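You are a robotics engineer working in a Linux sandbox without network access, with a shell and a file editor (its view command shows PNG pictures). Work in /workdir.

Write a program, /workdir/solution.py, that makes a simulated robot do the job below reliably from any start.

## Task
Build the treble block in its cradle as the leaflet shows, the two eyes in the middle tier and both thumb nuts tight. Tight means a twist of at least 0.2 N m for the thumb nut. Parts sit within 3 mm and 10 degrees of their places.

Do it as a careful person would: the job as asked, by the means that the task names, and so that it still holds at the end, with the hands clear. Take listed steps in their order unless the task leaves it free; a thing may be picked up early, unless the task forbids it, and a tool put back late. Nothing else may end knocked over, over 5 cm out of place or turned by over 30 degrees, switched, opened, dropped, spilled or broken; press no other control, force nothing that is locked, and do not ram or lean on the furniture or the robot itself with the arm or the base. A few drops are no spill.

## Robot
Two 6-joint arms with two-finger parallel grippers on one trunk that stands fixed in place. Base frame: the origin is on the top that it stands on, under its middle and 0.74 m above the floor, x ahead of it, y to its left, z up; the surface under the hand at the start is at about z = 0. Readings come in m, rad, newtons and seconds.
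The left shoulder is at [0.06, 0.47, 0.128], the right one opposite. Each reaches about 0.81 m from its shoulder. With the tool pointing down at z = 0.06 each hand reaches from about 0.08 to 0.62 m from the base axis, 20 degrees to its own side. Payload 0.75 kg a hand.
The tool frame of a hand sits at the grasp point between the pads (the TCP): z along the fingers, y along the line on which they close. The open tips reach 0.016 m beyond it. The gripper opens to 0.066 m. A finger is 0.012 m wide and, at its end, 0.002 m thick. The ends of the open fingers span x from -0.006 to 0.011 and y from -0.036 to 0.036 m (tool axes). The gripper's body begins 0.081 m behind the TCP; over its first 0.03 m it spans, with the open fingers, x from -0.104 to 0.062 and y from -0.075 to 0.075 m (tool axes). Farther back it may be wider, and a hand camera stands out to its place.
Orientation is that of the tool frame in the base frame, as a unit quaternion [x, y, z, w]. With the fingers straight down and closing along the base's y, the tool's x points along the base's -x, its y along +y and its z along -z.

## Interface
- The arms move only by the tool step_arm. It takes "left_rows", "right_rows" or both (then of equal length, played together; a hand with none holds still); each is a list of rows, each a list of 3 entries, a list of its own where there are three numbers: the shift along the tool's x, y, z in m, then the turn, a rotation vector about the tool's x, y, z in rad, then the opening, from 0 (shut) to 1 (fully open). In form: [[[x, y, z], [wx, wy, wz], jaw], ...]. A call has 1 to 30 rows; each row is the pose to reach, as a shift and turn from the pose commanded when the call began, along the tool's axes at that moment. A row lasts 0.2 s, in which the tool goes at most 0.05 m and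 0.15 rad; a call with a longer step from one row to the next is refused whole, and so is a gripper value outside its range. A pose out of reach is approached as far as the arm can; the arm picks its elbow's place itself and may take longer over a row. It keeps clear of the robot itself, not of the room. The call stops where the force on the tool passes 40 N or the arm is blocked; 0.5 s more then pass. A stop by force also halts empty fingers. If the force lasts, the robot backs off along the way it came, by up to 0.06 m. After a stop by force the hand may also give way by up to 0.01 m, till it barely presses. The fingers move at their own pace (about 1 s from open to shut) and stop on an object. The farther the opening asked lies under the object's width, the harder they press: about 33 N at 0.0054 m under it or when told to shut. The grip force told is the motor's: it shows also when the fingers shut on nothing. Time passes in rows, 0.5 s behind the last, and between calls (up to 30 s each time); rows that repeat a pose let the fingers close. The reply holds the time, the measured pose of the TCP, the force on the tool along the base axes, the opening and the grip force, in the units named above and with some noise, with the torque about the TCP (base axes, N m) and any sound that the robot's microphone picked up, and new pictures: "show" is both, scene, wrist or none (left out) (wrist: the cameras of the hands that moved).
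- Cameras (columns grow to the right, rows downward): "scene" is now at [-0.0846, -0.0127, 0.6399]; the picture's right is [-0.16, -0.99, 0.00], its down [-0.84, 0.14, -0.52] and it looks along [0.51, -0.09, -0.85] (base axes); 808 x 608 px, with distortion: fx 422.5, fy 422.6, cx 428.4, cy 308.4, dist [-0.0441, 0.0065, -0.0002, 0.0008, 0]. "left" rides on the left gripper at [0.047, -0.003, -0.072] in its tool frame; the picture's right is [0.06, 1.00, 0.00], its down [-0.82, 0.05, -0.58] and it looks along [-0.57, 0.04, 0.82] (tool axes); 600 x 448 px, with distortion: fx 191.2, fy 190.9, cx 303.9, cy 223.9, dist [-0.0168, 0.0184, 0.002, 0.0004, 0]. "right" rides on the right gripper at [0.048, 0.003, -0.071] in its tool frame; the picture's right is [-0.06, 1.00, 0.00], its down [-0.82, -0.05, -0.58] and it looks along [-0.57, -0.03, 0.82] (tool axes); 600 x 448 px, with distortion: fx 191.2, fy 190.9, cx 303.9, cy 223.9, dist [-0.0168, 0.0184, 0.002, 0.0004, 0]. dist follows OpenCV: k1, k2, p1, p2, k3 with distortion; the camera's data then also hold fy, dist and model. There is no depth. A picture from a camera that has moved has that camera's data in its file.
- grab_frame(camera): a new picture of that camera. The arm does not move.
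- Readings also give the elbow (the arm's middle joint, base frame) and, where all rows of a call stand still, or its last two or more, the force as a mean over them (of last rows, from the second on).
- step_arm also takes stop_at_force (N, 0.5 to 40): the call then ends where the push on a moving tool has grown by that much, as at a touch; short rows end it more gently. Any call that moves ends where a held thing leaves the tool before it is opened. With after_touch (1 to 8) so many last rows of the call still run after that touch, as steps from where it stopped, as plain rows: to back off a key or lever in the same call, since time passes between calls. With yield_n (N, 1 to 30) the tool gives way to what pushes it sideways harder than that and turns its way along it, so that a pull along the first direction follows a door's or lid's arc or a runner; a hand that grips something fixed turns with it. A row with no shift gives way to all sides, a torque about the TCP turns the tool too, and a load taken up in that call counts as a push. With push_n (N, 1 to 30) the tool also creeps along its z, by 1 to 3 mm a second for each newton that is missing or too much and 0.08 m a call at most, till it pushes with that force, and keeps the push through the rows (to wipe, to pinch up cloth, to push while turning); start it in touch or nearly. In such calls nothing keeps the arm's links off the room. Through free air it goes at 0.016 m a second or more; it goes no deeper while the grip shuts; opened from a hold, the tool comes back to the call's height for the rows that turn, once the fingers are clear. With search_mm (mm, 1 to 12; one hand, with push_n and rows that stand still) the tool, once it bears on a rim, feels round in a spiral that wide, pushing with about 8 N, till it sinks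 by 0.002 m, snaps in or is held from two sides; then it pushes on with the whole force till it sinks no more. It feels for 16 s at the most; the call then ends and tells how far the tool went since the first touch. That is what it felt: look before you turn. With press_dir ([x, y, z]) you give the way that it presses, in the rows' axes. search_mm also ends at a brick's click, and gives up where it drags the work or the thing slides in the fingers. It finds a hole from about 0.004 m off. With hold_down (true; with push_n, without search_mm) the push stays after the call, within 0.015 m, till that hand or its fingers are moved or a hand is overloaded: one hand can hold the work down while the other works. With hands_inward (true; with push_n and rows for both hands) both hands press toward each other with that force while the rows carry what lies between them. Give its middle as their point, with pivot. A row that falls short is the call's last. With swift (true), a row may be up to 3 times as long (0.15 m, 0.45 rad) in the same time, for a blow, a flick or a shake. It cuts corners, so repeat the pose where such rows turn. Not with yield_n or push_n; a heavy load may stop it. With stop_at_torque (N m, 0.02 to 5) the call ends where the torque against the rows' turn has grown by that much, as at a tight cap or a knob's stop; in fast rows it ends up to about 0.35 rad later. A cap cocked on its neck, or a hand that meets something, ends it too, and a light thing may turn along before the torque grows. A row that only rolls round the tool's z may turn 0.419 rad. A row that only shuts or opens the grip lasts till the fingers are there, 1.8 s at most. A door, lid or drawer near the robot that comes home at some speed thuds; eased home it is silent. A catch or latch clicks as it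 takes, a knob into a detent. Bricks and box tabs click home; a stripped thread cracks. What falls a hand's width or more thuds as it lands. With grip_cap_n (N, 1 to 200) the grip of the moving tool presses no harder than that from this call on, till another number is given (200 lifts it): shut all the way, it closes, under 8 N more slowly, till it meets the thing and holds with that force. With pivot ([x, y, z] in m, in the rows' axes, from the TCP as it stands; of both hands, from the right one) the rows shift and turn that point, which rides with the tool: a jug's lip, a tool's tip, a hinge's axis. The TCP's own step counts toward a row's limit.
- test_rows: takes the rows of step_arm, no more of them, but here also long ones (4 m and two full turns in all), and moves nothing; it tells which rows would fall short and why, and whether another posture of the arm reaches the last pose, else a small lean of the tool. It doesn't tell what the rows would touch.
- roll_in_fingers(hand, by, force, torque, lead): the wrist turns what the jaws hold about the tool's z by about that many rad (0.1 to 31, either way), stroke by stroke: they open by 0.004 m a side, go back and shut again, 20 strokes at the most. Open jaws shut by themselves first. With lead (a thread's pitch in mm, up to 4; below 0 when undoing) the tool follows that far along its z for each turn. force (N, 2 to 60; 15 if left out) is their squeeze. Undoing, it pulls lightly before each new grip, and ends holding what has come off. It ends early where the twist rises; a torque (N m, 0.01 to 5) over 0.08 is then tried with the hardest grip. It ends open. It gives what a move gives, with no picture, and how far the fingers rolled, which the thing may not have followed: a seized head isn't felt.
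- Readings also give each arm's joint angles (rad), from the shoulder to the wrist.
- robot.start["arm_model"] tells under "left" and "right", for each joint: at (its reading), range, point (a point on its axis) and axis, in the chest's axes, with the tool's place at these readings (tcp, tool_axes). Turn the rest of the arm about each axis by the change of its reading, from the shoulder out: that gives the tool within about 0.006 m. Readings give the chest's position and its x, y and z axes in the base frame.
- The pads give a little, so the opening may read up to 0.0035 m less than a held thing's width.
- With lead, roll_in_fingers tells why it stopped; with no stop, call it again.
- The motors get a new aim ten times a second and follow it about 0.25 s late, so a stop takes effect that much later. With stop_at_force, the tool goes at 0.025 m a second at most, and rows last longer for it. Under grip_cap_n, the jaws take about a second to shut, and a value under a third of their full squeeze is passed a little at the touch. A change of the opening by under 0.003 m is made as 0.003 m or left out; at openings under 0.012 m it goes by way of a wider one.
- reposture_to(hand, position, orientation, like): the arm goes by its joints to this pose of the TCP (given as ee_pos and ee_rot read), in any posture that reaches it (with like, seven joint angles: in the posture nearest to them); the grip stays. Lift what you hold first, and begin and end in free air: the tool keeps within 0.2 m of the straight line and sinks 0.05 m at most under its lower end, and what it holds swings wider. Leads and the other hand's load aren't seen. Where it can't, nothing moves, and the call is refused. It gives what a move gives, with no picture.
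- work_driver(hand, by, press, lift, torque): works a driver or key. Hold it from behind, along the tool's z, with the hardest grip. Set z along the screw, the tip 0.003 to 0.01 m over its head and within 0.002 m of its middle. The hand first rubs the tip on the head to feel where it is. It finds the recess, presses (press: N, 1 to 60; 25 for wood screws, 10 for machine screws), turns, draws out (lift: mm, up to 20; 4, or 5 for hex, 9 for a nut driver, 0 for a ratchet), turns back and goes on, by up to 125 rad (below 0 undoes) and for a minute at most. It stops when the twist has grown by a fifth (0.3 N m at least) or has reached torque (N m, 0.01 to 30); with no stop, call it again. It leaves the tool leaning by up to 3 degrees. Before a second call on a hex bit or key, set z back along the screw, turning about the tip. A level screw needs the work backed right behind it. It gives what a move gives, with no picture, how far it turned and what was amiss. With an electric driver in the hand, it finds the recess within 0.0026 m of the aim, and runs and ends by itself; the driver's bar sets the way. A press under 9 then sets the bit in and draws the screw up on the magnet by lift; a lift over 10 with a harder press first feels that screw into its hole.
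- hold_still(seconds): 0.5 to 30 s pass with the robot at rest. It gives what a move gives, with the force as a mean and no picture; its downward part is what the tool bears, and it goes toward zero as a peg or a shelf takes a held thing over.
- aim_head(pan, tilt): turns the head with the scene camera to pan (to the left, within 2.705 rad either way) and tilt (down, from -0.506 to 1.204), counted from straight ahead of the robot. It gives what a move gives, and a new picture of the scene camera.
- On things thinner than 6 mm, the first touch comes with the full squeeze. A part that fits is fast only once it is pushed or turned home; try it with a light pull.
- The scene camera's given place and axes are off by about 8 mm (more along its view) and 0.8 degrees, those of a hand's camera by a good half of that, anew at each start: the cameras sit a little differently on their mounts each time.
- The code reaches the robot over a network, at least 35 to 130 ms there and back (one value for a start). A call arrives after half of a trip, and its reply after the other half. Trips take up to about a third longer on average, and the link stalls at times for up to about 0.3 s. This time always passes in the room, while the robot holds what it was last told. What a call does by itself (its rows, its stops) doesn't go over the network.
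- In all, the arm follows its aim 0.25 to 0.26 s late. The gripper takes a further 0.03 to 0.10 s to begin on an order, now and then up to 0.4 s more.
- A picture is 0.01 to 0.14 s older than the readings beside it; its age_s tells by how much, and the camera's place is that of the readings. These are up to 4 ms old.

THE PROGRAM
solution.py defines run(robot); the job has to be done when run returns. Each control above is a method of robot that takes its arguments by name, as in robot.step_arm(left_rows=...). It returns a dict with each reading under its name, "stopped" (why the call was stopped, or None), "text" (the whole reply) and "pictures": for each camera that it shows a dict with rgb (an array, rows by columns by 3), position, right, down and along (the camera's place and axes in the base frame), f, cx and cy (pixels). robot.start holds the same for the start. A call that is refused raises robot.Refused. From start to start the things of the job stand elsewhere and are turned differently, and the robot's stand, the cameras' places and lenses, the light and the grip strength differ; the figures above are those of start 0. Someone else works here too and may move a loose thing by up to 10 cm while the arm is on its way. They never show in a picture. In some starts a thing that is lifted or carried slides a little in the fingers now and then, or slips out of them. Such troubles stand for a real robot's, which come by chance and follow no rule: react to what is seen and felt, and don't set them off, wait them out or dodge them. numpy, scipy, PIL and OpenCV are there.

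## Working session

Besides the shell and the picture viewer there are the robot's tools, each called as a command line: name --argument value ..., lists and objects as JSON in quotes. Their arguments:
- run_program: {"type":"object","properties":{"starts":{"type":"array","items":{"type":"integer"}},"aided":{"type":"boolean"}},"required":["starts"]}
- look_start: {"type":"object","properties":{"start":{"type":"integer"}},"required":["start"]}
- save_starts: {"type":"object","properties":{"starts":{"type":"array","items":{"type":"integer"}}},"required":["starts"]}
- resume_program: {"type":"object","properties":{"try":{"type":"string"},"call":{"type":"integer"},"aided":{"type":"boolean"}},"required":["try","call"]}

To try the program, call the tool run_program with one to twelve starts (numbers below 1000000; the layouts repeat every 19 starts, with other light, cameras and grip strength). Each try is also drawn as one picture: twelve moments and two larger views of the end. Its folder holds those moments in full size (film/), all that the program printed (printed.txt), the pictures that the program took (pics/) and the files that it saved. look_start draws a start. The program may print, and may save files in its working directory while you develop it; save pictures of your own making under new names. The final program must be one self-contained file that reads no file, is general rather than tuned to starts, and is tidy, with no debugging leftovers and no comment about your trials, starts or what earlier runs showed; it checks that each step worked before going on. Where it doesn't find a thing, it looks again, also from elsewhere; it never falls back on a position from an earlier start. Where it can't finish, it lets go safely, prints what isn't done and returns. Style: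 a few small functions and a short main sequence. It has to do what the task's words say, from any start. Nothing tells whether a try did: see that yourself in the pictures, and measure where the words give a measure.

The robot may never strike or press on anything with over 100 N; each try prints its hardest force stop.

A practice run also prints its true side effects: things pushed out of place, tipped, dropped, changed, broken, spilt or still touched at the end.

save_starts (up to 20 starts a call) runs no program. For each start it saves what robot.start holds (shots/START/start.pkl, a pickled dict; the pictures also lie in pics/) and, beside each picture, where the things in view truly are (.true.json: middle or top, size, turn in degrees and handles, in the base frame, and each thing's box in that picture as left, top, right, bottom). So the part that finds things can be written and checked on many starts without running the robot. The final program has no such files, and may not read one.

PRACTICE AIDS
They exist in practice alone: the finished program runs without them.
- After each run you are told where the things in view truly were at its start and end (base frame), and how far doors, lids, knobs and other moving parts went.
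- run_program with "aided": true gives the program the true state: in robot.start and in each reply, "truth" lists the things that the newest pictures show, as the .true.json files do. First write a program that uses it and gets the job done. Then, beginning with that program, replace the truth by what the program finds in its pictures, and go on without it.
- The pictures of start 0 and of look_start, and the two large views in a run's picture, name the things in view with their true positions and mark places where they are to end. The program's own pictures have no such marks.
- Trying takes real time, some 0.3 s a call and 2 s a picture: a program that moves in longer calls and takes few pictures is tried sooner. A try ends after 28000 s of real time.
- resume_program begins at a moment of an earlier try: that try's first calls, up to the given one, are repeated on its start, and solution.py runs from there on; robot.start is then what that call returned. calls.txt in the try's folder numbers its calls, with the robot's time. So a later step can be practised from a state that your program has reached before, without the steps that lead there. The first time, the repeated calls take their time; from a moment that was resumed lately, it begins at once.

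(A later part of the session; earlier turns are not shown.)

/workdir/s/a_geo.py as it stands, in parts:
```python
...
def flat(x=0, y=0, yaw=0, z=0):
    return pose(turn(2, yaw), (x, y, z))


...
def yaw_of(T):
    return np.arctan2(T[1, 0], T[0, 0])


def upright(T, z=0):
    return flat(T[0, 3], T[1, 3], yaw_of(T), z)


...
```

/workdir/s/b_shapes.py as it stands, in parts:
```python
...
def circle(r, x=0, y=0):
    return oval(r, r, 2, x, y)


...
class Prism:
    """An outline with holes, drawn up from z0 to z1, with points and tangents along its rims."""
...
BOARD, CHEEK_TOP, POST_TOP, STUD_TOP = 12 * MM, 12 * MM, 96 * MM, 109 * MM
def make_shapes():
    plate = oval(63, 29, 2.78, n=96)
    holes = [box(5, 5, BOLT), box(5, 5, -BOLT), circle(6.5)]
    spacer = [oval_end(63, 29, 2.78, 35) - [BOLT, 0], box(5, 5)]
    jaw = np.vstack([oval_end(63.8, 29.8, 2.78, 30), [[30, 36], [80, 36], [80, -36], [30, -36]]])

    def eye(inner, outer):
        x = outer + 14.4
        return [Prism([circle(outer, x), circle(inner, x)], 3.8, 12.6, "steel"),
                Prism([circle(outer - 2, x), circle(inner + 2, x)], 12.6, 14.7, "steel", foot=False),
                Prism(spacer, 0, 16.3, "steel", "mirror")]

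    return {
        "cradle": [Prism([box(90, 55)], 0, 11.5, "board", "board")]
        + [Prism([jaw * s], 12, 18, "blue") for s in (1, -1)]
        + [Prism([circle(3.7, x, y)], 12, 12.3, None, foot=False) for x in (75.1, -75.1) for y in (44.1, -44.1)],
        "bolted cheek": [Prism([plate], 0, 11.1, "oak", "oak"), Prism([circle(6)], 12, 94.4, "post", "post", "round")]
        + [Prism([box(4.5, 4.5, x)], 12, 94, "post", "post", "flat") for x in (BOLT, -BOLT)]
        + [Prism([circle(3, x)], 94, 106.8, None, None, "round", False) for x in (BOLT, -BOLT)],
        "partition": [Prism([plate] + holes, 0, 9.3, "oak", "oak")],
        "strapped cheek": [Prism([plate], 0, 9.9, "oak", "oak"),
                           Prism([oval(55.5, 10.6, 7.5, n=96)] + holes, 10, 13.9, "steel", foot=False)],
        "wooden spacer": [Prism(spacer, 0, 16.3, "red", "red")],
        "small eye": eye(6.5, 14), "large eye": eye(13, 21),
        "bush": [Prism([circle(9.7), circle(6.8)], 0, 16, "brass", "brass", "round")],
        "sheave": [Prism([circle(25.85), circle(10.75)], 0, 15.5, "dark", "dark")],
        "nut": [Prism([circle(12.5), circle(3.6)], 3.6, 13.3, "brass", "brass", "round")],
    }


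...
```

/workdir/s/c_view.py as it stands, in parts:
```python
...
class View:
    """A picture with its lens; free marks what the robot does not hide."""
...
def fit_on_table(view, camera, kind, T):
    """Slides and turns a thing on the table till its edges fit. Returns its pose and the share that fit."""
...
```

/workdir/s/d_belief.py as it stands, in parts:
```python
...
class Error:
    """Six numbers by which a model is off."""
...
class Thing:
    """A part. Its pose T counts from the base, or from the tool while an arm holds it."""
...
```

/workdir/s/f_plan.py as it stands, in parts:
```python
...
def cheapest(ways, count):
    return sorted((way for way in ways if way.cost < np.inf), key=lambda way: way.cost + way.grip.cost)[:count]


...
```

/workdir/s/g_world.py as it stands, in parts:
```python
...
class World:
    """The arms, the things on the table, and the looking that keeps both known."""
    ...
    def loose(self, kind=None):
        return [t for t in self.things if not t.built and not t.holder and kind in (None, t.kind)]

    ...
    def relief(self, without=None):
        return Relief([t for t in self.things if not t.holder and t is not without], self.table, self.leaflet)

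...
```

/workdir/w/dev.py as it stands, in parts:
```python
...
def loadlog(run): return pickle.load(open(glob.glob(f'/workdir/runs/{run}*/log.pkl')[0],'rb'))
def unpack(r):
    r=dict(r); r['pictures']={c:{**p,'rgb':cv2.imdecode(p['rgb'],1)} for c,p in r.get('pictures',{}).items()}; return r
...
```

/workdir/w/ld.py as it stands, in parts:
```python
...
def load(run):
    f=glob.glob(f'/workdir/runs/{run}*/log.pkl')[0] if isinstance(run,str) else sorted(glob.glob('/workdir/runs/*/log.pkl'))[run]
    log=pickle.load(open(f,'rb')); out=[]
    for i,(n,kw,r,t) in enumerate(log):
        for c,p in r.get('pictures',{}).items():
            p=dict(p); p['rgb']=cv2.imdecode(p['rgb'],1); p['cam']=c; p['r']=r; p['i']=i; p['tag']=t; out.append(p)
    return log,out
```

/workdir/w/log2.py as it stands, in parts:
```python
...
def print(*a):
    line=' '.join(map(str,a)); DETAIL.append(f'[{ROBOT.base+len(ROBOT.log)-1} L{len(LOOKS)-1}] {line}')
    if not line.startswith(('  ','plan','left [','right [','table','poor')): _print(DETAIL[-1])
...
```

resume_program --try "023_start12" --call 361

```text
start 12: the program ran to its end; ended at 1535 s after 95 calls; force stops 0; side effects: block nut is still touched; picture: runs/025_start12/film.png
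truly, at the start (base frame, m): bolted cheek middle [0.411, 0.312, 0.054], turned -59.0 degrees; wooden spacer middle [0.382, 0.135, 0.009], turned 63.0 degrees; wooden spacer middle [0.46, 0.127, 0.009], turned -17.0 degrees; sheave bush middle [0.123, -0.33, 0.008], turned 162.0 degrees; block sheave middle [0.424, -0.203, 0.008], turned 44.0 degrees; block partition middle [0.148, -0.051, 0.005], turned -136.0 degrees; large eye spacer middle [0.255, 0.265, 0.009], turned -91.0 degrees; small eye spacer middle [0.211, 0.483, 0.009], turned -100.0 degrees; sheave bush middle [0.258, -0.257, 0.008], turned -106.0 degrees; block sheave middle [0.447, -0.056, 0.008], turned 67.0 degrees; block partition middle [0.48, -0.305, 0.005], turned -158.0 degrees; wooden spacer middle [0.162, 0.059, 0.009], turned 71.0 degrees; wooden spacer middle [0.101, 0.314, 0.009], turned -4.0 degrees; sheave bush middle [0.381, 0.047, 0.008], turned 140.0 degrees; block sheave middle [0.269, -0.098, 0.008], turned 109.0 degrees; strapped cheek middle [0.175, 0.165, 0.007], turned 16.0 degrees
truly, at the end (base frame, m): bolted cheek middle [0.29, 0.03, 0.066], turned -91.0 degrees; wooden spacer middle [0.291, 0.079, 0.086], turned 89.0 degrees; wooden spacer middle [0.289, -0.019, 0.086], turned -91.0 degrees; block sheave middle [0.29, 0.03, 0.032], turned 72.0 degrees; block partition middle [0.29, 0.03, 0.046], turned -91.0 degrees; large eye spacer middle [0.288, -0.038, 0.059], turned -91.0 degrees; small eye spacer middle [0.291, 0.091, 0.059], turned 90.0 degrees; block sheave middle [0.289, 0.03, 0.086], turned 79.0 degrees; block partition middle [0.29, 0.03, 0.073], turned -91.0 degrees; wooden spacer middle [0.291, 0.079, 0.032], turned 89.0 degrees; wooden spacer middle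 [0.289, -0.019, 0.032], turned -91.0 degrees; block sheave middle [0.289, 0.03, 0.059], turned 125.0 degrees; strapped cheek middle [0.289, 0.03, 0.102], turned -91.0 degrees; thumb nut middle [0.243, -0.366, 0.007], turned -14.0 degrees; thumb nut middle [0.291, 0.076, 0.115], turned 58.0 degrees; treble block leaflet middle [0.604, 0.03, 0.133], turned -90.0 degrees
 0.1  -0.4 -12.8  10.6  17.2] tcp [ 0.4 -2.1 11.3] q6 -2.697 lag -3.0 F [1.0, -2.1, -3.0] M [-0.07, -0.14, -0.06] w 33.0 None
[442 L25] at t 1512 nut [  0.1  -0.4 -12.8  10.6  17.2] tcp [-0.5 -0.8  8. ] q6 -2.700 lag -1.9 F [3.7, -5.9, 4.9] M [0.4, 0.21, 0.01] w 33.0 None
[445 L25] fore t 1520 nut [  1.2  -0.7 -13.5 -12.4 -11.8] tcp [1.3 1.4 6.9] q6 0.775 lag 1925.0 F [-4.5, 8.6, -3.7] M [-0.27, -0.25, -0.3] w 24.1 stopped in row 17 (left hand): the torque grew by the amount asked; the commanded pose is now the measured one
[445 L25] oints allow a turn about the tool's z of: [2.269, -3.665]
chest position: [0.0002, -0.0, 0.1282]
chest axes: [[1.0, 0.0, 0.0], [0.0, 1.0, 0.0], [0.0, 0.0, 1.0]]
head pan, tilt: [0.002, 1.0]
stopped in row 17 (left hand): the torque grew by the amount asked; the commanded pose is now the measured one
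[446 L25] aim t 1521 nut [  1.   -0.7 -13.5 -12.5 -12.1] tcp [1.2 1.3 6.9] q6 0.771 lag 4.2 F [0.7, 0.2, -2.5] M [-0.03, 0.07, -0.01] w 23.9 None
[447 L25] creep t 1522 nut [  1.2  -0.8 -13.5 -12.6 -12. ] tcp [1.4 1.5 6.9] q6 0.784 lag 21.2 F [1.8, -3.1, -1.7] M [0.23, 0.27, 0.32] w 23.9 None
[448 L25] creep t 1524 nut [  1.5  -0.8 -13.5 -12.5 -13.1] tcp [1.6 1.6 6.9] q6 0.806 lag 29.2 F [2.0, -2.7, -0.6] M [0.23, 0.24, 0.31] w 23.9 None
[449 L25] creep t 1525 nut [  1.4  -0.9 -13.4 -13.5 -13.5] tcp [1.7 1.5 6.9] q6 0.840 lag 25.2 F [0.5, -1.7, -0.1] M [0.24, 0.22, 0.39] w 24.1 None
[450 L25] creep t 1526 nut [  1.6  -1.  -13.4 -13.6 -14. ] tcp [1.9 1.6 6.9] q6 0.871 lag 24.2 F [1.3, -3.7, -0.6] M [0.22, 0.22, 0.38] w 24.1 None
[451 L25] creep t 1528 nut [  1.7  -1.  -13.4 -13.7 -14.4] tcp [2.  1.7 6.9] q6 0.895 lag 30.2 F [1.7, -2.9, -0.2] M [0.17, 0.17, 0.34] w 24.1 None
[452 L25] creep t 1529 nut [  2.1  -0.9 -13.4 -13.4 -10.4] tcp [2.2 1.9 6.9] q6 0.934 lag 21.2 F [0.8, -2.4, -1.9] M [0.1, 0.13, 0.34] w 24.2 None
[453 L25] creep t 1530 nut [  2.4  -0.9 -13.5 -12.7 -12.3] tcp [2.5 2.1 6.8] q6 0.962 lag 23.2 F [4.3, -6.6, 1.2] M [0.28, 0.18, 0.34] w 24.2 None
[454 L25] creep t 1532 nut [  2.8  -0.9 -13.7 -12.9 -13.9] tcp [2.8 2.4 6.6] q6 0.991 lag 24.2 F [7.2, -10.6, 5.0] M [0.35, 0.43, 0.4] w 24.4 None
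[455 L25] creep t 1533 nut [  3.4  -0.9 -13.5 -13.7 -15.6] tcp [3.2 2.8 6.8] q6 1.033 lag 12.2 F [7.3, -9.2, 3.2] M [0.36, 0.36, 0.11] w 24.2 None
[456 L25] creep t 1535 nut [  3.7  -0.8 -13.7 -13.2 -15.7] tcp [3.4 3.1 6.7] q6 1.066 lag 9.2 F [3.8, -4.8, 0.1] M [0.26, -0.06, 0.11] w 23.9 None
[456 L25] TROUBLE test
real 790 cpu 6
```

```bash
cd /workdir && grep -v "^\[[0-9]* L[0-9]*\]   " runs/025_start12/detail.txt | cut -c1-200 | head -40; python3 - <<'P'
import sys; sys.path.insert(0,'w')
from dev import *
lg=loadlog('025'); print(lg[84][2]['text'])
P
```

```text
[361 L-1]   STEP 16 nut
[361 L-1] plan nut 3.0 right stopover w 25 lean -0 drop 0 take 0.2 put 0.2 [ 0.39 -0.13]
[378 L7] plan nut 0.5 left direct w 25 lean -0 drop 0 take 0.2 put 0.2 [0.16 0.  ]
[393 L16] down -4 t 1377 nut [-0.1  0.2 -5.7  4.4 -2. ] tcp [-0.6  0.  13.4] q6 -0.023 lag -1.8 F [4.6, -6.2, 5.1] M [0.37, 0.19, 0.01] w 24.6 None
[394 L17] down -7 t 1379 nut [ 0.1 -0.1 -6.9  4.2 -3.3] tcp [-0.3 -0.  12.2] q6 -0.023 lag -1.7 F [5.6, -7.9, 11.1] M [0.43, 0.35, -0.02] w 24.6 None
[395 L18] down -10 t 1380 nut [ 0.  -0.4 -7.1  1.1 -0.6] tcp [-0.1 -0.1 12.1] q6 -0.023 lag -1.7 F [5.0, -9.8, 14.9] M [0.43, 0.37, 0.0] w 24.6 None
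[396 L18] fore t 1384 nut [  0.   -0.3  -7.6 -10.8 -30.2] tcp [ 0.4  0.1 11.5] q6 2.698 lag 2.0 F [2.7, -5.9, 9.5] M [0.41, 0.23, 0.03] w 24.6 None
[399 L19] back 0.76 t 1392 nut [ -0.1  -0.2  -7.9  -2.3 -23. ] tcp [ 0.5 -1.6 14.8] q6 -2.695 lag -5.0 F [1.8, -3.7, -1.1] M [0.03, -0.04, -0.03] w 33.7 None
[400 L19] at t 1395 nut [ -0.1  -0.2  -7.9  -2.3 -23. ] tcp [-0.8 -0.2 12.1] q6 -2.700 lag -3.6 F [3.4, -4.9, 5.6] M [0.33, 0.32, 0.02] w 33.7 None
[403 L19] fore t 1404 nut [-0.3  0.1 -9.  -5.8 -8.2] tcp [-0.2 -0.1 10.7] q6 2.697 lag 3.0 F [-3.8, 6.9, 0.5] M [0.04, 0.03, 0.05] w 24.8 None
[406 L20] back 0.77 t 1411 nut [ 0.   0.1 -9.1 -2.9 -0.2] tcp [ 0.6 -2.  12.6] q6 -2.695 lag -5.0 F [-1.5, 3.2, -1.0] M [0.15, -0.1, -0.06] w 32.8 None
[407 L20] at t 1415 nut [ 0.   0.1 -9.1 -2.9 -0.2] tcp [-0.1 -0.   9.3] q6 -2.700 lag -3.3 F [3.6, -6.8, 4.8] M [0.43, 0.15, 0.01] w 32.8 None
[410 L20] fore t 1424 nut [-0.4  0.1 -9.6 -9.2  5.9] tcp [-0.2  0.   8.6] q6 2.688 lag 12.0 F [3.3, -5.7, 4.5] M [0.11, 0.35, 0.13] w 23.9 None
[413 L21] back 0.86 t 1431 nut [ 0.1  0.1 -9.9 -5.6  3. ] tcp [-0.3  0.4  7.7] q6 -2.697 lag -3.0 F [-2.1, 4.0, 0.0] M [-0.07, -0.09, -0.09] w 33.0 None
[414 L21] at t 1434 nut [ 0.1  0.1 -9.9 -5.6  3. ] tcp [0.4 0.9 7.9] q6 -2.698 lag -5.1 F [4.5, -8.4, 5.0] M [0.38, 0.2, 0.0] w 33.0 None
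[417 L21] fore t 1443 nut [ -0.1  -0.3 -10.4  -5.1   2.8] tcp [-0.3  0.2  7.4] q6 2.695 lag 5.0 F [-5.6, 10.5, -0.2] M [-0.3, -0.14, 0.06] w 24.4 None
[420 L22] back 0.78 t 1450 nut [  0.3  -0.6 -10.2  -3.4  -1. ] tcp [-0.8 -1.1  7.4] q6 -2.698 lag -2.0 F [5.2, -6.6, 4.8] M [0.36, 0.32, 0.03] w 33.5 None
[421 L22] at t 1453 nut [  0.3  -0.6 -10.2  -3.4  -1. ] tcp [ 0.  -0.1  9.3] q6 -2.700 lag -3.3 F [4.8, -6.8, 4.5] M [0.39, 0.18, -0.02] w 33.5 None
[424 L22] fore t 1462 nut [  0.4  -0.4 -11.2  -2.5   4.1] tcp [ 0.2 -0.2  8.2] q6 2.693 lag 7.0 F [0.9, -1.8, 3.0] M [-0.02, 0.32, 0.12] w 24.5 None
[427 L23] back 0.81 t 1469 nut [  0.3  -0.3 -11.2   2.2   3.9] tcp [0.2 0.3 8.7] q6 -2.698 lag -2.0 F [0.6, -2.5, 3.1] M [0.18, 0.08, -0.01] w 33.5 None
[428 L23] at t 1473 nut [  0.3  -0.3 -11.2   2.2   3.9] tcp [ 0.7  0.  10.1] q6 -2.704 lag -0.2 F [3.5, -6.4, 4.7] M [0.41, 0.18, -0.03] w 33.5 None
[431 L23] fore t 1482 nut [ -0.   -0.7 -12.4   1.5  19.7] tcp [0.5 0.1 8.4] q6 2.693 lag 7.0 F [1.9, -0.6, 5.1] M [-0.06, 0.19, 0.12] w 24.4 None
[434 L24] back 0.80 t 1489 nut [ -0.   -0.6 -12.1   9.   14.9] tcp [ 0.4 -1.9 11.7] q6 -2.693 lag -7.0 F [4.8, -9.3, 0.6] M [0.43, 0.13, -0.06] w 33.3 None
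[435 L24] at t 1492 nut [ -0.   -0.6 -12.1   9.   14.9] tcp [ 1.2 -0.6  9.4] q6 -2.700 lag -2.5 F [3.3, -5.7, 5.4] M [0.42, 0.17, 0.0] w 33.3 None
[438 L24] fore t 1501 nut [  0.   -0.7 -13.2  14.   28.3] tcp [ 1.1 -0.   7.8] q6 2.690 lag 10.0 F [0.4, 0.5, 4.3] M [0.26, 0.24, 0.06] w 24.1 None
[441 L25] back 0.83 t 1509 nut [  0.1  -0.4 -12.8  10.6  17.2] tcp [ 0.4 -2.1 11.3] q6 -2.697 lag -3.0 F [1.0, -2.1, -3.0] M [-0.07, -0.14, -0.06] w 33.0 None
[442 L25] at t 1512 nut [  0.1  -0.4 -12.8  10.6  17.2] tcp [-0.5 -0.8  8. ] q6 -2.700 lag -1.9 F [3.7, -5.9, 4.9] M [0.4, 0.21, 0.01] w 33.0 None
[445 L25] fore t 1520 nut [  1.2  -0.7 -13.5 -12.4 -11.8] tcp [1.3 1.4 6.9] q6 0.775 lag 1925.0 F [-4.5, 8.6, -3.7] M [-0.27, -0.25, -0.3] w 24.1 stopped in row 17 (left hand): the torque grew by the 
[445 L25] oints allow a turn about the tool's z of: [2.269, -3.665]
chest position: [0.0002, -0.0, 0.1282]
chest axes: [[1.0, 0.0, 0.0], [0.0, 1.0, 0.0], [0.0, 0.0, 1.0]]
head pan, tilt: [0.002, 1.0]
stopped in row 17 (left hand): the torque grew by the amount asked; the commanded pose is now the measured one
[446 L25] aim t 1521 nut [  1.   -0.7 -13.5 -12.5 -12.1] tcp [1.2 1.3 6.9] q6 0.771 lag 4.2 F [0.7, 0.2, -2.5] M [-0.03, 0.07, -0.01] w 23.9 None
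[447 L25] creep t 1522 nut [  1.2  -0.8 -13.5 -12.6 -12. ] tcp [1.4 1.5 6.9] q6 0.784 lag 21.2 F [1.8, -3.1, -1.7] M [0.23, 0.27, 0.32] w 23.9 None
[448 L25] creep t 1524 nut [  1.5  -0.8 -13.5 -12.5 -13.1] tcp [1.6 1.6 6.9] q6 0.806 lag 29.2 F [2.0, -2.7, -0.6] M [0.23, 0.24, 0.31] w 23.9 None
[449 L25] creep t 1525 nut [  1.4  -0.9 -13.4 -13.5 -13.5] tcp [1.7 1.5 6.9] q6 0.840 lag 25.2 F [0.5, -1.7, -0.1] M [0.24, 0.22, 0.39] w 24.1 None
[450 L25] creep t 1526 nut [  1.6  -1.  -13.4 -13.6 -14. ] tcp [1.9 1.6 6.9] q6 0.871 lag 24.2 F [1.3, -3.7, -0.6] M [0.22, 0.22, 0.38] w 24.1 None
[451 L25] creep t 1528 nut [  1.7  -1.  -13.4 -13.7 -14.4] tcp [2.  1.7 6.9] q6 0.895 lag 30.2 F [1.7, -2.9, -0.2] M [0.17, 0.17, 0.34] w 24.1 None
[452 L25] creep t 1529 nut [  2.1  -0.9 -13.4 -13.4 -10.4] tcp [2.2 1.9 6.9] q6 0.934 lag 21.2 F [0.8, -2.4, -1.9] M [0.1, 0.13, 0.34] w 24.2 None
t: 1520.0
left_ee_pos: [0.2942, 0.0816, 0.1274]
left_ee_rot: [0.79, 0.613, 0.015, -0.001]
left_contact_force: [-4.5, 8.6, -3.7]
left_wrist_torque: [-0.27, -0.25, -0.3]
left_gripper_width: 0.0241
left_grasp_force: 33.1
left_joint angles: [1.04, 0.36, 0.0, 1.417, -0.03, 1.374, -0.775]
left_elbow: [0.1412, 0.3309, 0.3881]
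right_ee_pos: [0.3408, -0.4989, 0.3154]
right_ee_rot: [0.052, 0.996, -0.004, 0.075]
right_contact_force: [-0.8, 0.3, -0.2]
right_wrist_torque: [0.02, 0.0, -0.01]
right_gripper_width: 0.0335
right_grasp_force: 0.1
right_joint angles: [-0.103, -0.314, 0.0, 1.611, 0.0, 1.696, 0.002]
right_elbow: [0.0241, -0.4659, 0.4321]
left joints allow a turn about the tool's z of: [2.269, -3.665]
chest position: [0.0002, -0.0, 0.1282]
chest axes: [[1.0, 0.0, 0.0], [0.0, 1.0, 0.0], [0.0, 0.0, 1.0]]
head pan, tilt: [0.002, 1.0]
stopped in row 17 (left hand): the torque grew by the amount asked; the commanded pose is now the measured one
```

```bash
cd /workdir
python3 - <<'P'
import sys; sys.path.insert(0,'w')
from dev import *
for run in ('018','019_start12','019_start4','020_start4','020_start12','021','022','023','025'):
    try: lg=loadlog(run)
    except Exception as e: print(run,e); continue
    g=[max(r.get('left_grasp_force') or 0,0) for n,kw,r,_ in lg]; h=[r.get('right_grasp_force') or 0 for n,kw,r,_ in lg]
    print(run,np.median([x for x in g if x>15] or [0]),np.median([x for x in h if x>15] or [0]), {k for n,kw,r,_ in lg for k in r if 'sound' in k or 'hear' in k}, {l for n,kw,r,_ in lg for l in r.get('text','').split('\n') if 'sound' in l or 'thud' in l or 'click' in l or 'crack' in l})
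P
grep -h "put \[" runs/02[345]*/detail.txt | tail -8; python3 w/t20.py 16
```

```text
018 29.0 0.0 set() set()
019_start12 32.9 0.0 set() set()
019_start4 29.0 0.0 set() set()
020_start4 28.9 0.0 set() set()
020_start12 32.9 32.9 set() set()
021 list index out of range
022 0.0 0.0 set() set()
023 32.8 32.8 set() set()
025 33.05 33.0 set() set()
[305 L99]   put [-0.3  0.3 -0.2 11.9 -1.8 -5.8] share 0.94
[325 L107]   put [-0.2 -0.6  0.5 -2.9 11.5 -0.1] share 0.73
[340 L115]   put [-0.7  0.2 -0.1 14.5 -6.1 -0. ] share 0.94
[360 L123]   put [ 0.5  0.1  0.3  0.6 -4.8  0.6] share 0.89
[375 L131]   put [ -0.8  -0.2  -3.9   6.8 -11.9   0. ] share 0.67
[389 L137]   put [ 0.4  0.1 -1.9 -7.8 -3.7 -0. ] share 0.74
[377 L7]   put [ 0.8 -0.2 -1.7  4.4  6.9  0. ] share 0.78
[377 L7]   put [ 0.6 -0.  -2.1 -0.1  2.7 -0. ] share 0.74
16 [ 0.389 -0.07 ] 3s bolte:l2.0/w12/-25 woode:l2.8/w28/-35 woode:r2.8/w54/5 bush:r1.9/w19/-25 sheav:r0.6/w52/-5 parti:r0.6/w58/-5 small:l1.7/w53/-15 large:l6.3/w54/-35/d2 bush:r0.9/w19/-5 sheav:r0.6/w52/-5 parti:r0.9/w58/-5 woode:l2.4/w28/-25 woode:FAIL bush:r4.4/w19/-15 sheav:r0.7/w52/-5 strap:r0.7/w58/-5 nut:r1.4/w25/-0 nut*:r4.1/w25/15 nut:r0.5/w25/-0
```

```bash
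cd /workdir && cat w/lk.py | head -40; cat > w/t30.py <<'P'
from dev import *
import itertools
lg=loadlog('025'); LK=pickle.load(open(glob.glob('runs/025*/looks.pkl')[0],'rb'))
items=[]
for i in (0,1,2,7,8,9,10):
    n,side,cam,things,free,tool=LK[i]; v=View(unpack(lg[n][2])['pictures'][side]); v.free=cv2.imdecode(free,0)
    T=min((t[1] for t in things if t[0]=='nut'),key=lambda T:gap(T,tool)); items.append((v,cam,upright(T)))
res=[]
for r,z1,z0,rh in itertools.product((12.2,12.6),(11.4,12.0,12.6,13.3),(2.5,3.6),(3.0,3.6)):
    SHAPES['nut']=[Prism([circle(r),circle(rh)],z0,z1,'brass','brass','round')]
    sh=[fit_on_table(v,cam,'nut',T) for v,cam,T in items]
    res.append((np.mean([s[1] for s in sh]),r,z1,z0,rh,np.array([s[1] for s in sh]).round(2),np.array([gap(s[0],it[2])/MM for s,it in zip(sh,items)]).round(1)))
for x in sorted(res,key=lambda x:-x[0])[:10]: print(*x)
P
python3 w/t30.py
cat > w/t31.py <<'P'
from dev import *
L=pickle.load(open('w/layouts.pkl','rb'))
for k,T in L[16]: print(k,T[:2,3].round(3),round(np.degrees(yaw_of(T))))
P
python3 w/t31.py
```

```text
"""lk.py RUN [idx ...]: list the looks of a run or draw some."""
from dev import *
run=sys.argv[1]; log=loadlog(run); L=pickle.load(open(glob.glob(f'runs/{run}*/looks.pkl')[0],'rb'))
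args=[a for a in sys.argv[2:] if not a.startswith('-')]; raw='-r' in sys.argv; full='-f' in sys.argv
if not args:
    for i,(n,side,cam,th,free,tool) in enumerate(L):
        print(i,n,side[0],(tool[:3,3]*1e3).round().astype(int),' '.join(f"{k[:3]}{'H' if h else 'B' if b else ''}:{s:.2f}" for k,T,s,h,b in th if s is not None and (h or b or s<.5 or k=='cradle')))
else:
    ims=[]
    for i in map(int,args):
        n,side,cam,th,free,tool=L[i]; v=View(unpack(log[n][2])['pictures'][side]); v.free=cv2.imdecode(free,0)
        im=draw(v,[] if raw else [(k,inv(cam)@T) for k,T,s,h,b in th if np.linalg.norm(T[:3,3]-cam[:3,3])<.35],*((1,None) if full else (2,(170,70,440,330))),gamma=.7)
        cv2.putText(im,str(i),(5,20),0,.7,(0,255,255),2); ims.append(im)
    cv2.imwrite('w/a.png',grid(ims,min(3,len(ims))))
0.7372266861180693 12.6 12.0 2.5 3.6 [0.88 0.74 0.77 0.62 0.67 0.75 0.73] [0.3 0.5 0.6 0.3 0.4 0.6 0.5]
0.7329553853647583 12.6 11.4 2.5 3.6 [0.86 0.67 0.75 0.71 0.68 0.75 0.71] [0.5 0.8 0.9 0.1 0.6 0.8 0.7]
0.722997206426182 12.6 12.0 3.6 3.6 [0.85 0.68 0.72 0.59 0.68 0.78 0.75] [0.3 0.5 0.6 0.4 0.4 0.5 0.4]
0.7174050124025112 12.6 12.6 3.6 3.6 [0.83 0.73 0.73 0.58 0.71 0.71 0.72] [0.1 0.2 0.3 0.6 0.2 0.3 0.2]
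0.7133032824780396 12.2 13.3 2.5 3.6 [0.81 0.7  0.67 0.67 0.78 0.69 0.68] [0.1 0.1 0.1 1.  0.1 0.1 0.2]
0.7123862303929431 12.2 13.3 3.6 3.6 [0.71 0.73 0.7  0.72 0.78 0.68 0.67] [0.2 0.2 0.1 1.  0.1 0.1 0.2]
0.70981489384402 12.2 12.6 2.5 3.6 [0.71 0.71 0.73 0.7  0.79 0.67 0.66] [0.2 0.2 0.2 0.7 0.2 0.3 0.1]
0.7070953280895099 12.6 11.4 3.6 3.6 [0.83 0.62 0.68 0.66 0.69 0.74 0.72] [0.5 0.8 0.8 0.1 0.6 0.8 0.7]
0.6983791140218463 12.2 12.6 3.6 3.6 [0.7  0.67 0.71 0.7  0.76 0.67 0.68] [0.4 0.1 0.2 0.7 0.1 0.2 0.1]
0.6956372451893378 12.6 12.6 2.5 3.6 [0.77 0.7  0.74 0.57 0.64 0.71 0.74] [0.2 0.2 0.4 0.6 0.2 0.3 0.2]
bolted cheek [0.426 0.165] 21
wooden spacer [ 0.278 -0.022] -178
wooden spacer [0.369 0.266] 25
bush [ 0.172 -0.353] 26
sheave [ 0.111 -0.256] -141
partition [ 0.425 -0.301] -87
large eye [0.54 0.37] -52
small eye [0.116 0.213] 101
bush [ 0.362 -0.231] 166
sheave [ 0.232 -0.21 ] 90
partition [ 0.544 -0.257] -85
wooden spacer [0.476 0.008] -79
wooden spacer [0.224 0.261] -95
bush [ 0.622 -0.303] 75
sheave [ 0.272 -0.315] -135
strapped cheek [ 0.221 -0.113] 165
cradle [ 0.389 -0.07 ] 90
nut [ 0.358 -0.18 ] 0
nut [ 0.502 -0.096] 0
```

```bash
cd /workdir && sed -i 's/"nut": \[Prism(\[circle(12.5), circle(3.6)\], 3.6, 13.3,/"nut": [Prism([circle(12.4), circle(3.6)], 3, 13,/' s/b_shapes.py && cat > w/t31.py <<'P'
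from dev import *
L=pickle.load(open('w/layouts.pkl','rb'))
class A:
    def __init__(s,side): s.side=side; s.offsets=Error(np.ones(6))
w=World.__new__(World); w.arms=[A(s) for s in SIDES]; w.things=[Thing(*t) for t in L[16]]
c=w.one('cradle'); c.built=True; x,y=c.T[:2,3]; w.table=np.array([[0,y-.62],[x+.38,y+.62]]); w.leaflet=np.array([[x+.2+b,y+s,z] for b,z in((0,0),(.155,.26)) for s in(-.21,.21)])
ch=w.one('bolted cheek'); ch.T=c.T@flat(z=BOARD); ch.built=True
for stage in (0,1):
  if stage:
    for t in w.loose('partition'): t.T=ch.T@flat(z=56*MM); t.built=True
  for t in w.loose('wooden spacer'):
    rel=w.relief(without=t)
    W=[Way(a,g,t.kind,t.T,rel,HOVER,0.03) for a in w.arms for g in GRIPS[t.kind]]
    print(stage,t.T[:2,3],[(v.arm.side[0],round(v.grip.width/MM),round(np.degrees(np.arcsin(-v.grip.tool[2,0]))),round(v.cost,1),round(v.drop/MM)) for v in cheapest(W,4)])
P
python3 w/t31.py
```

```text
0 [ 0.278 -0.022] [('r', 28, -5, np.float64(0.3), 0), ('l', 28, -5, np.float64(0.5), 0), ('r', 28, 5, np.float64(0.3), 0), ('l', 28, 5, np.float64(0.3), 0)]
0 [0.369 0.266] [('l', 28, -5, np.float64(0.2), 0), ('l', 28, -15, np.float64(0.2), 0), ('l', 28, 5, np.float64(0.3), 0), ('l', 28, -5, np.float64(0.6), 0)]
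0 [0.476 0.008] [('l', 54, -15, np.float64(5.2), 10), ('l', 54, 15, np.float64(5.0), 10), ('l', 54, -25, np.float64(5.1), 10), ('r', 54, -25, np.float64(5.7), 10)]
0 [0.224 0.261] [('l', 28, -5, np.float64(0.3), 0), ('l', 28, -15, np.float64(0.2), 0), ('l', 28, -5, np.float64(0.5), 0), ('l', 28, 5, np.float64(0.3), 0)]
1 [ 0.278 -0.022] [('r', 28, -5, np.float64(0.3), 0), ('l', 28, -5, np.float64(0.5), 0), ('r', 28, 5, np.float64(0.3), 0), ('l', 28, 5, np.float64(0.3), 0)]
1 [0.369 0.266] [('l', 28, -5, np.float64(0.2), 0), ('l', 28, -15, np.float64(0.2), 0), ('l', 28, 5, np.float64(0.3), 0), ('l', 28, -5, np.float64(0.6), 0)]
1 [0.476 0.008] [('l', 54, -15, np.float64(5.2), 10), ('l', 54, 15, np.float64(5.0), 10), ('l', 54, -25, np.float64(5.1), 10), ('r', 54, -25, np.float64(5.7), 10)]
1 [0.224 0.261] [('l', 28, -5, np.float64(0.3), 0), ('l', 28, -15, np.float64(0.2), 0), ('l', 28, -5, np.float64(0.5), 0), ('l', 28, 5, np.float64(0.3), 0)]
```

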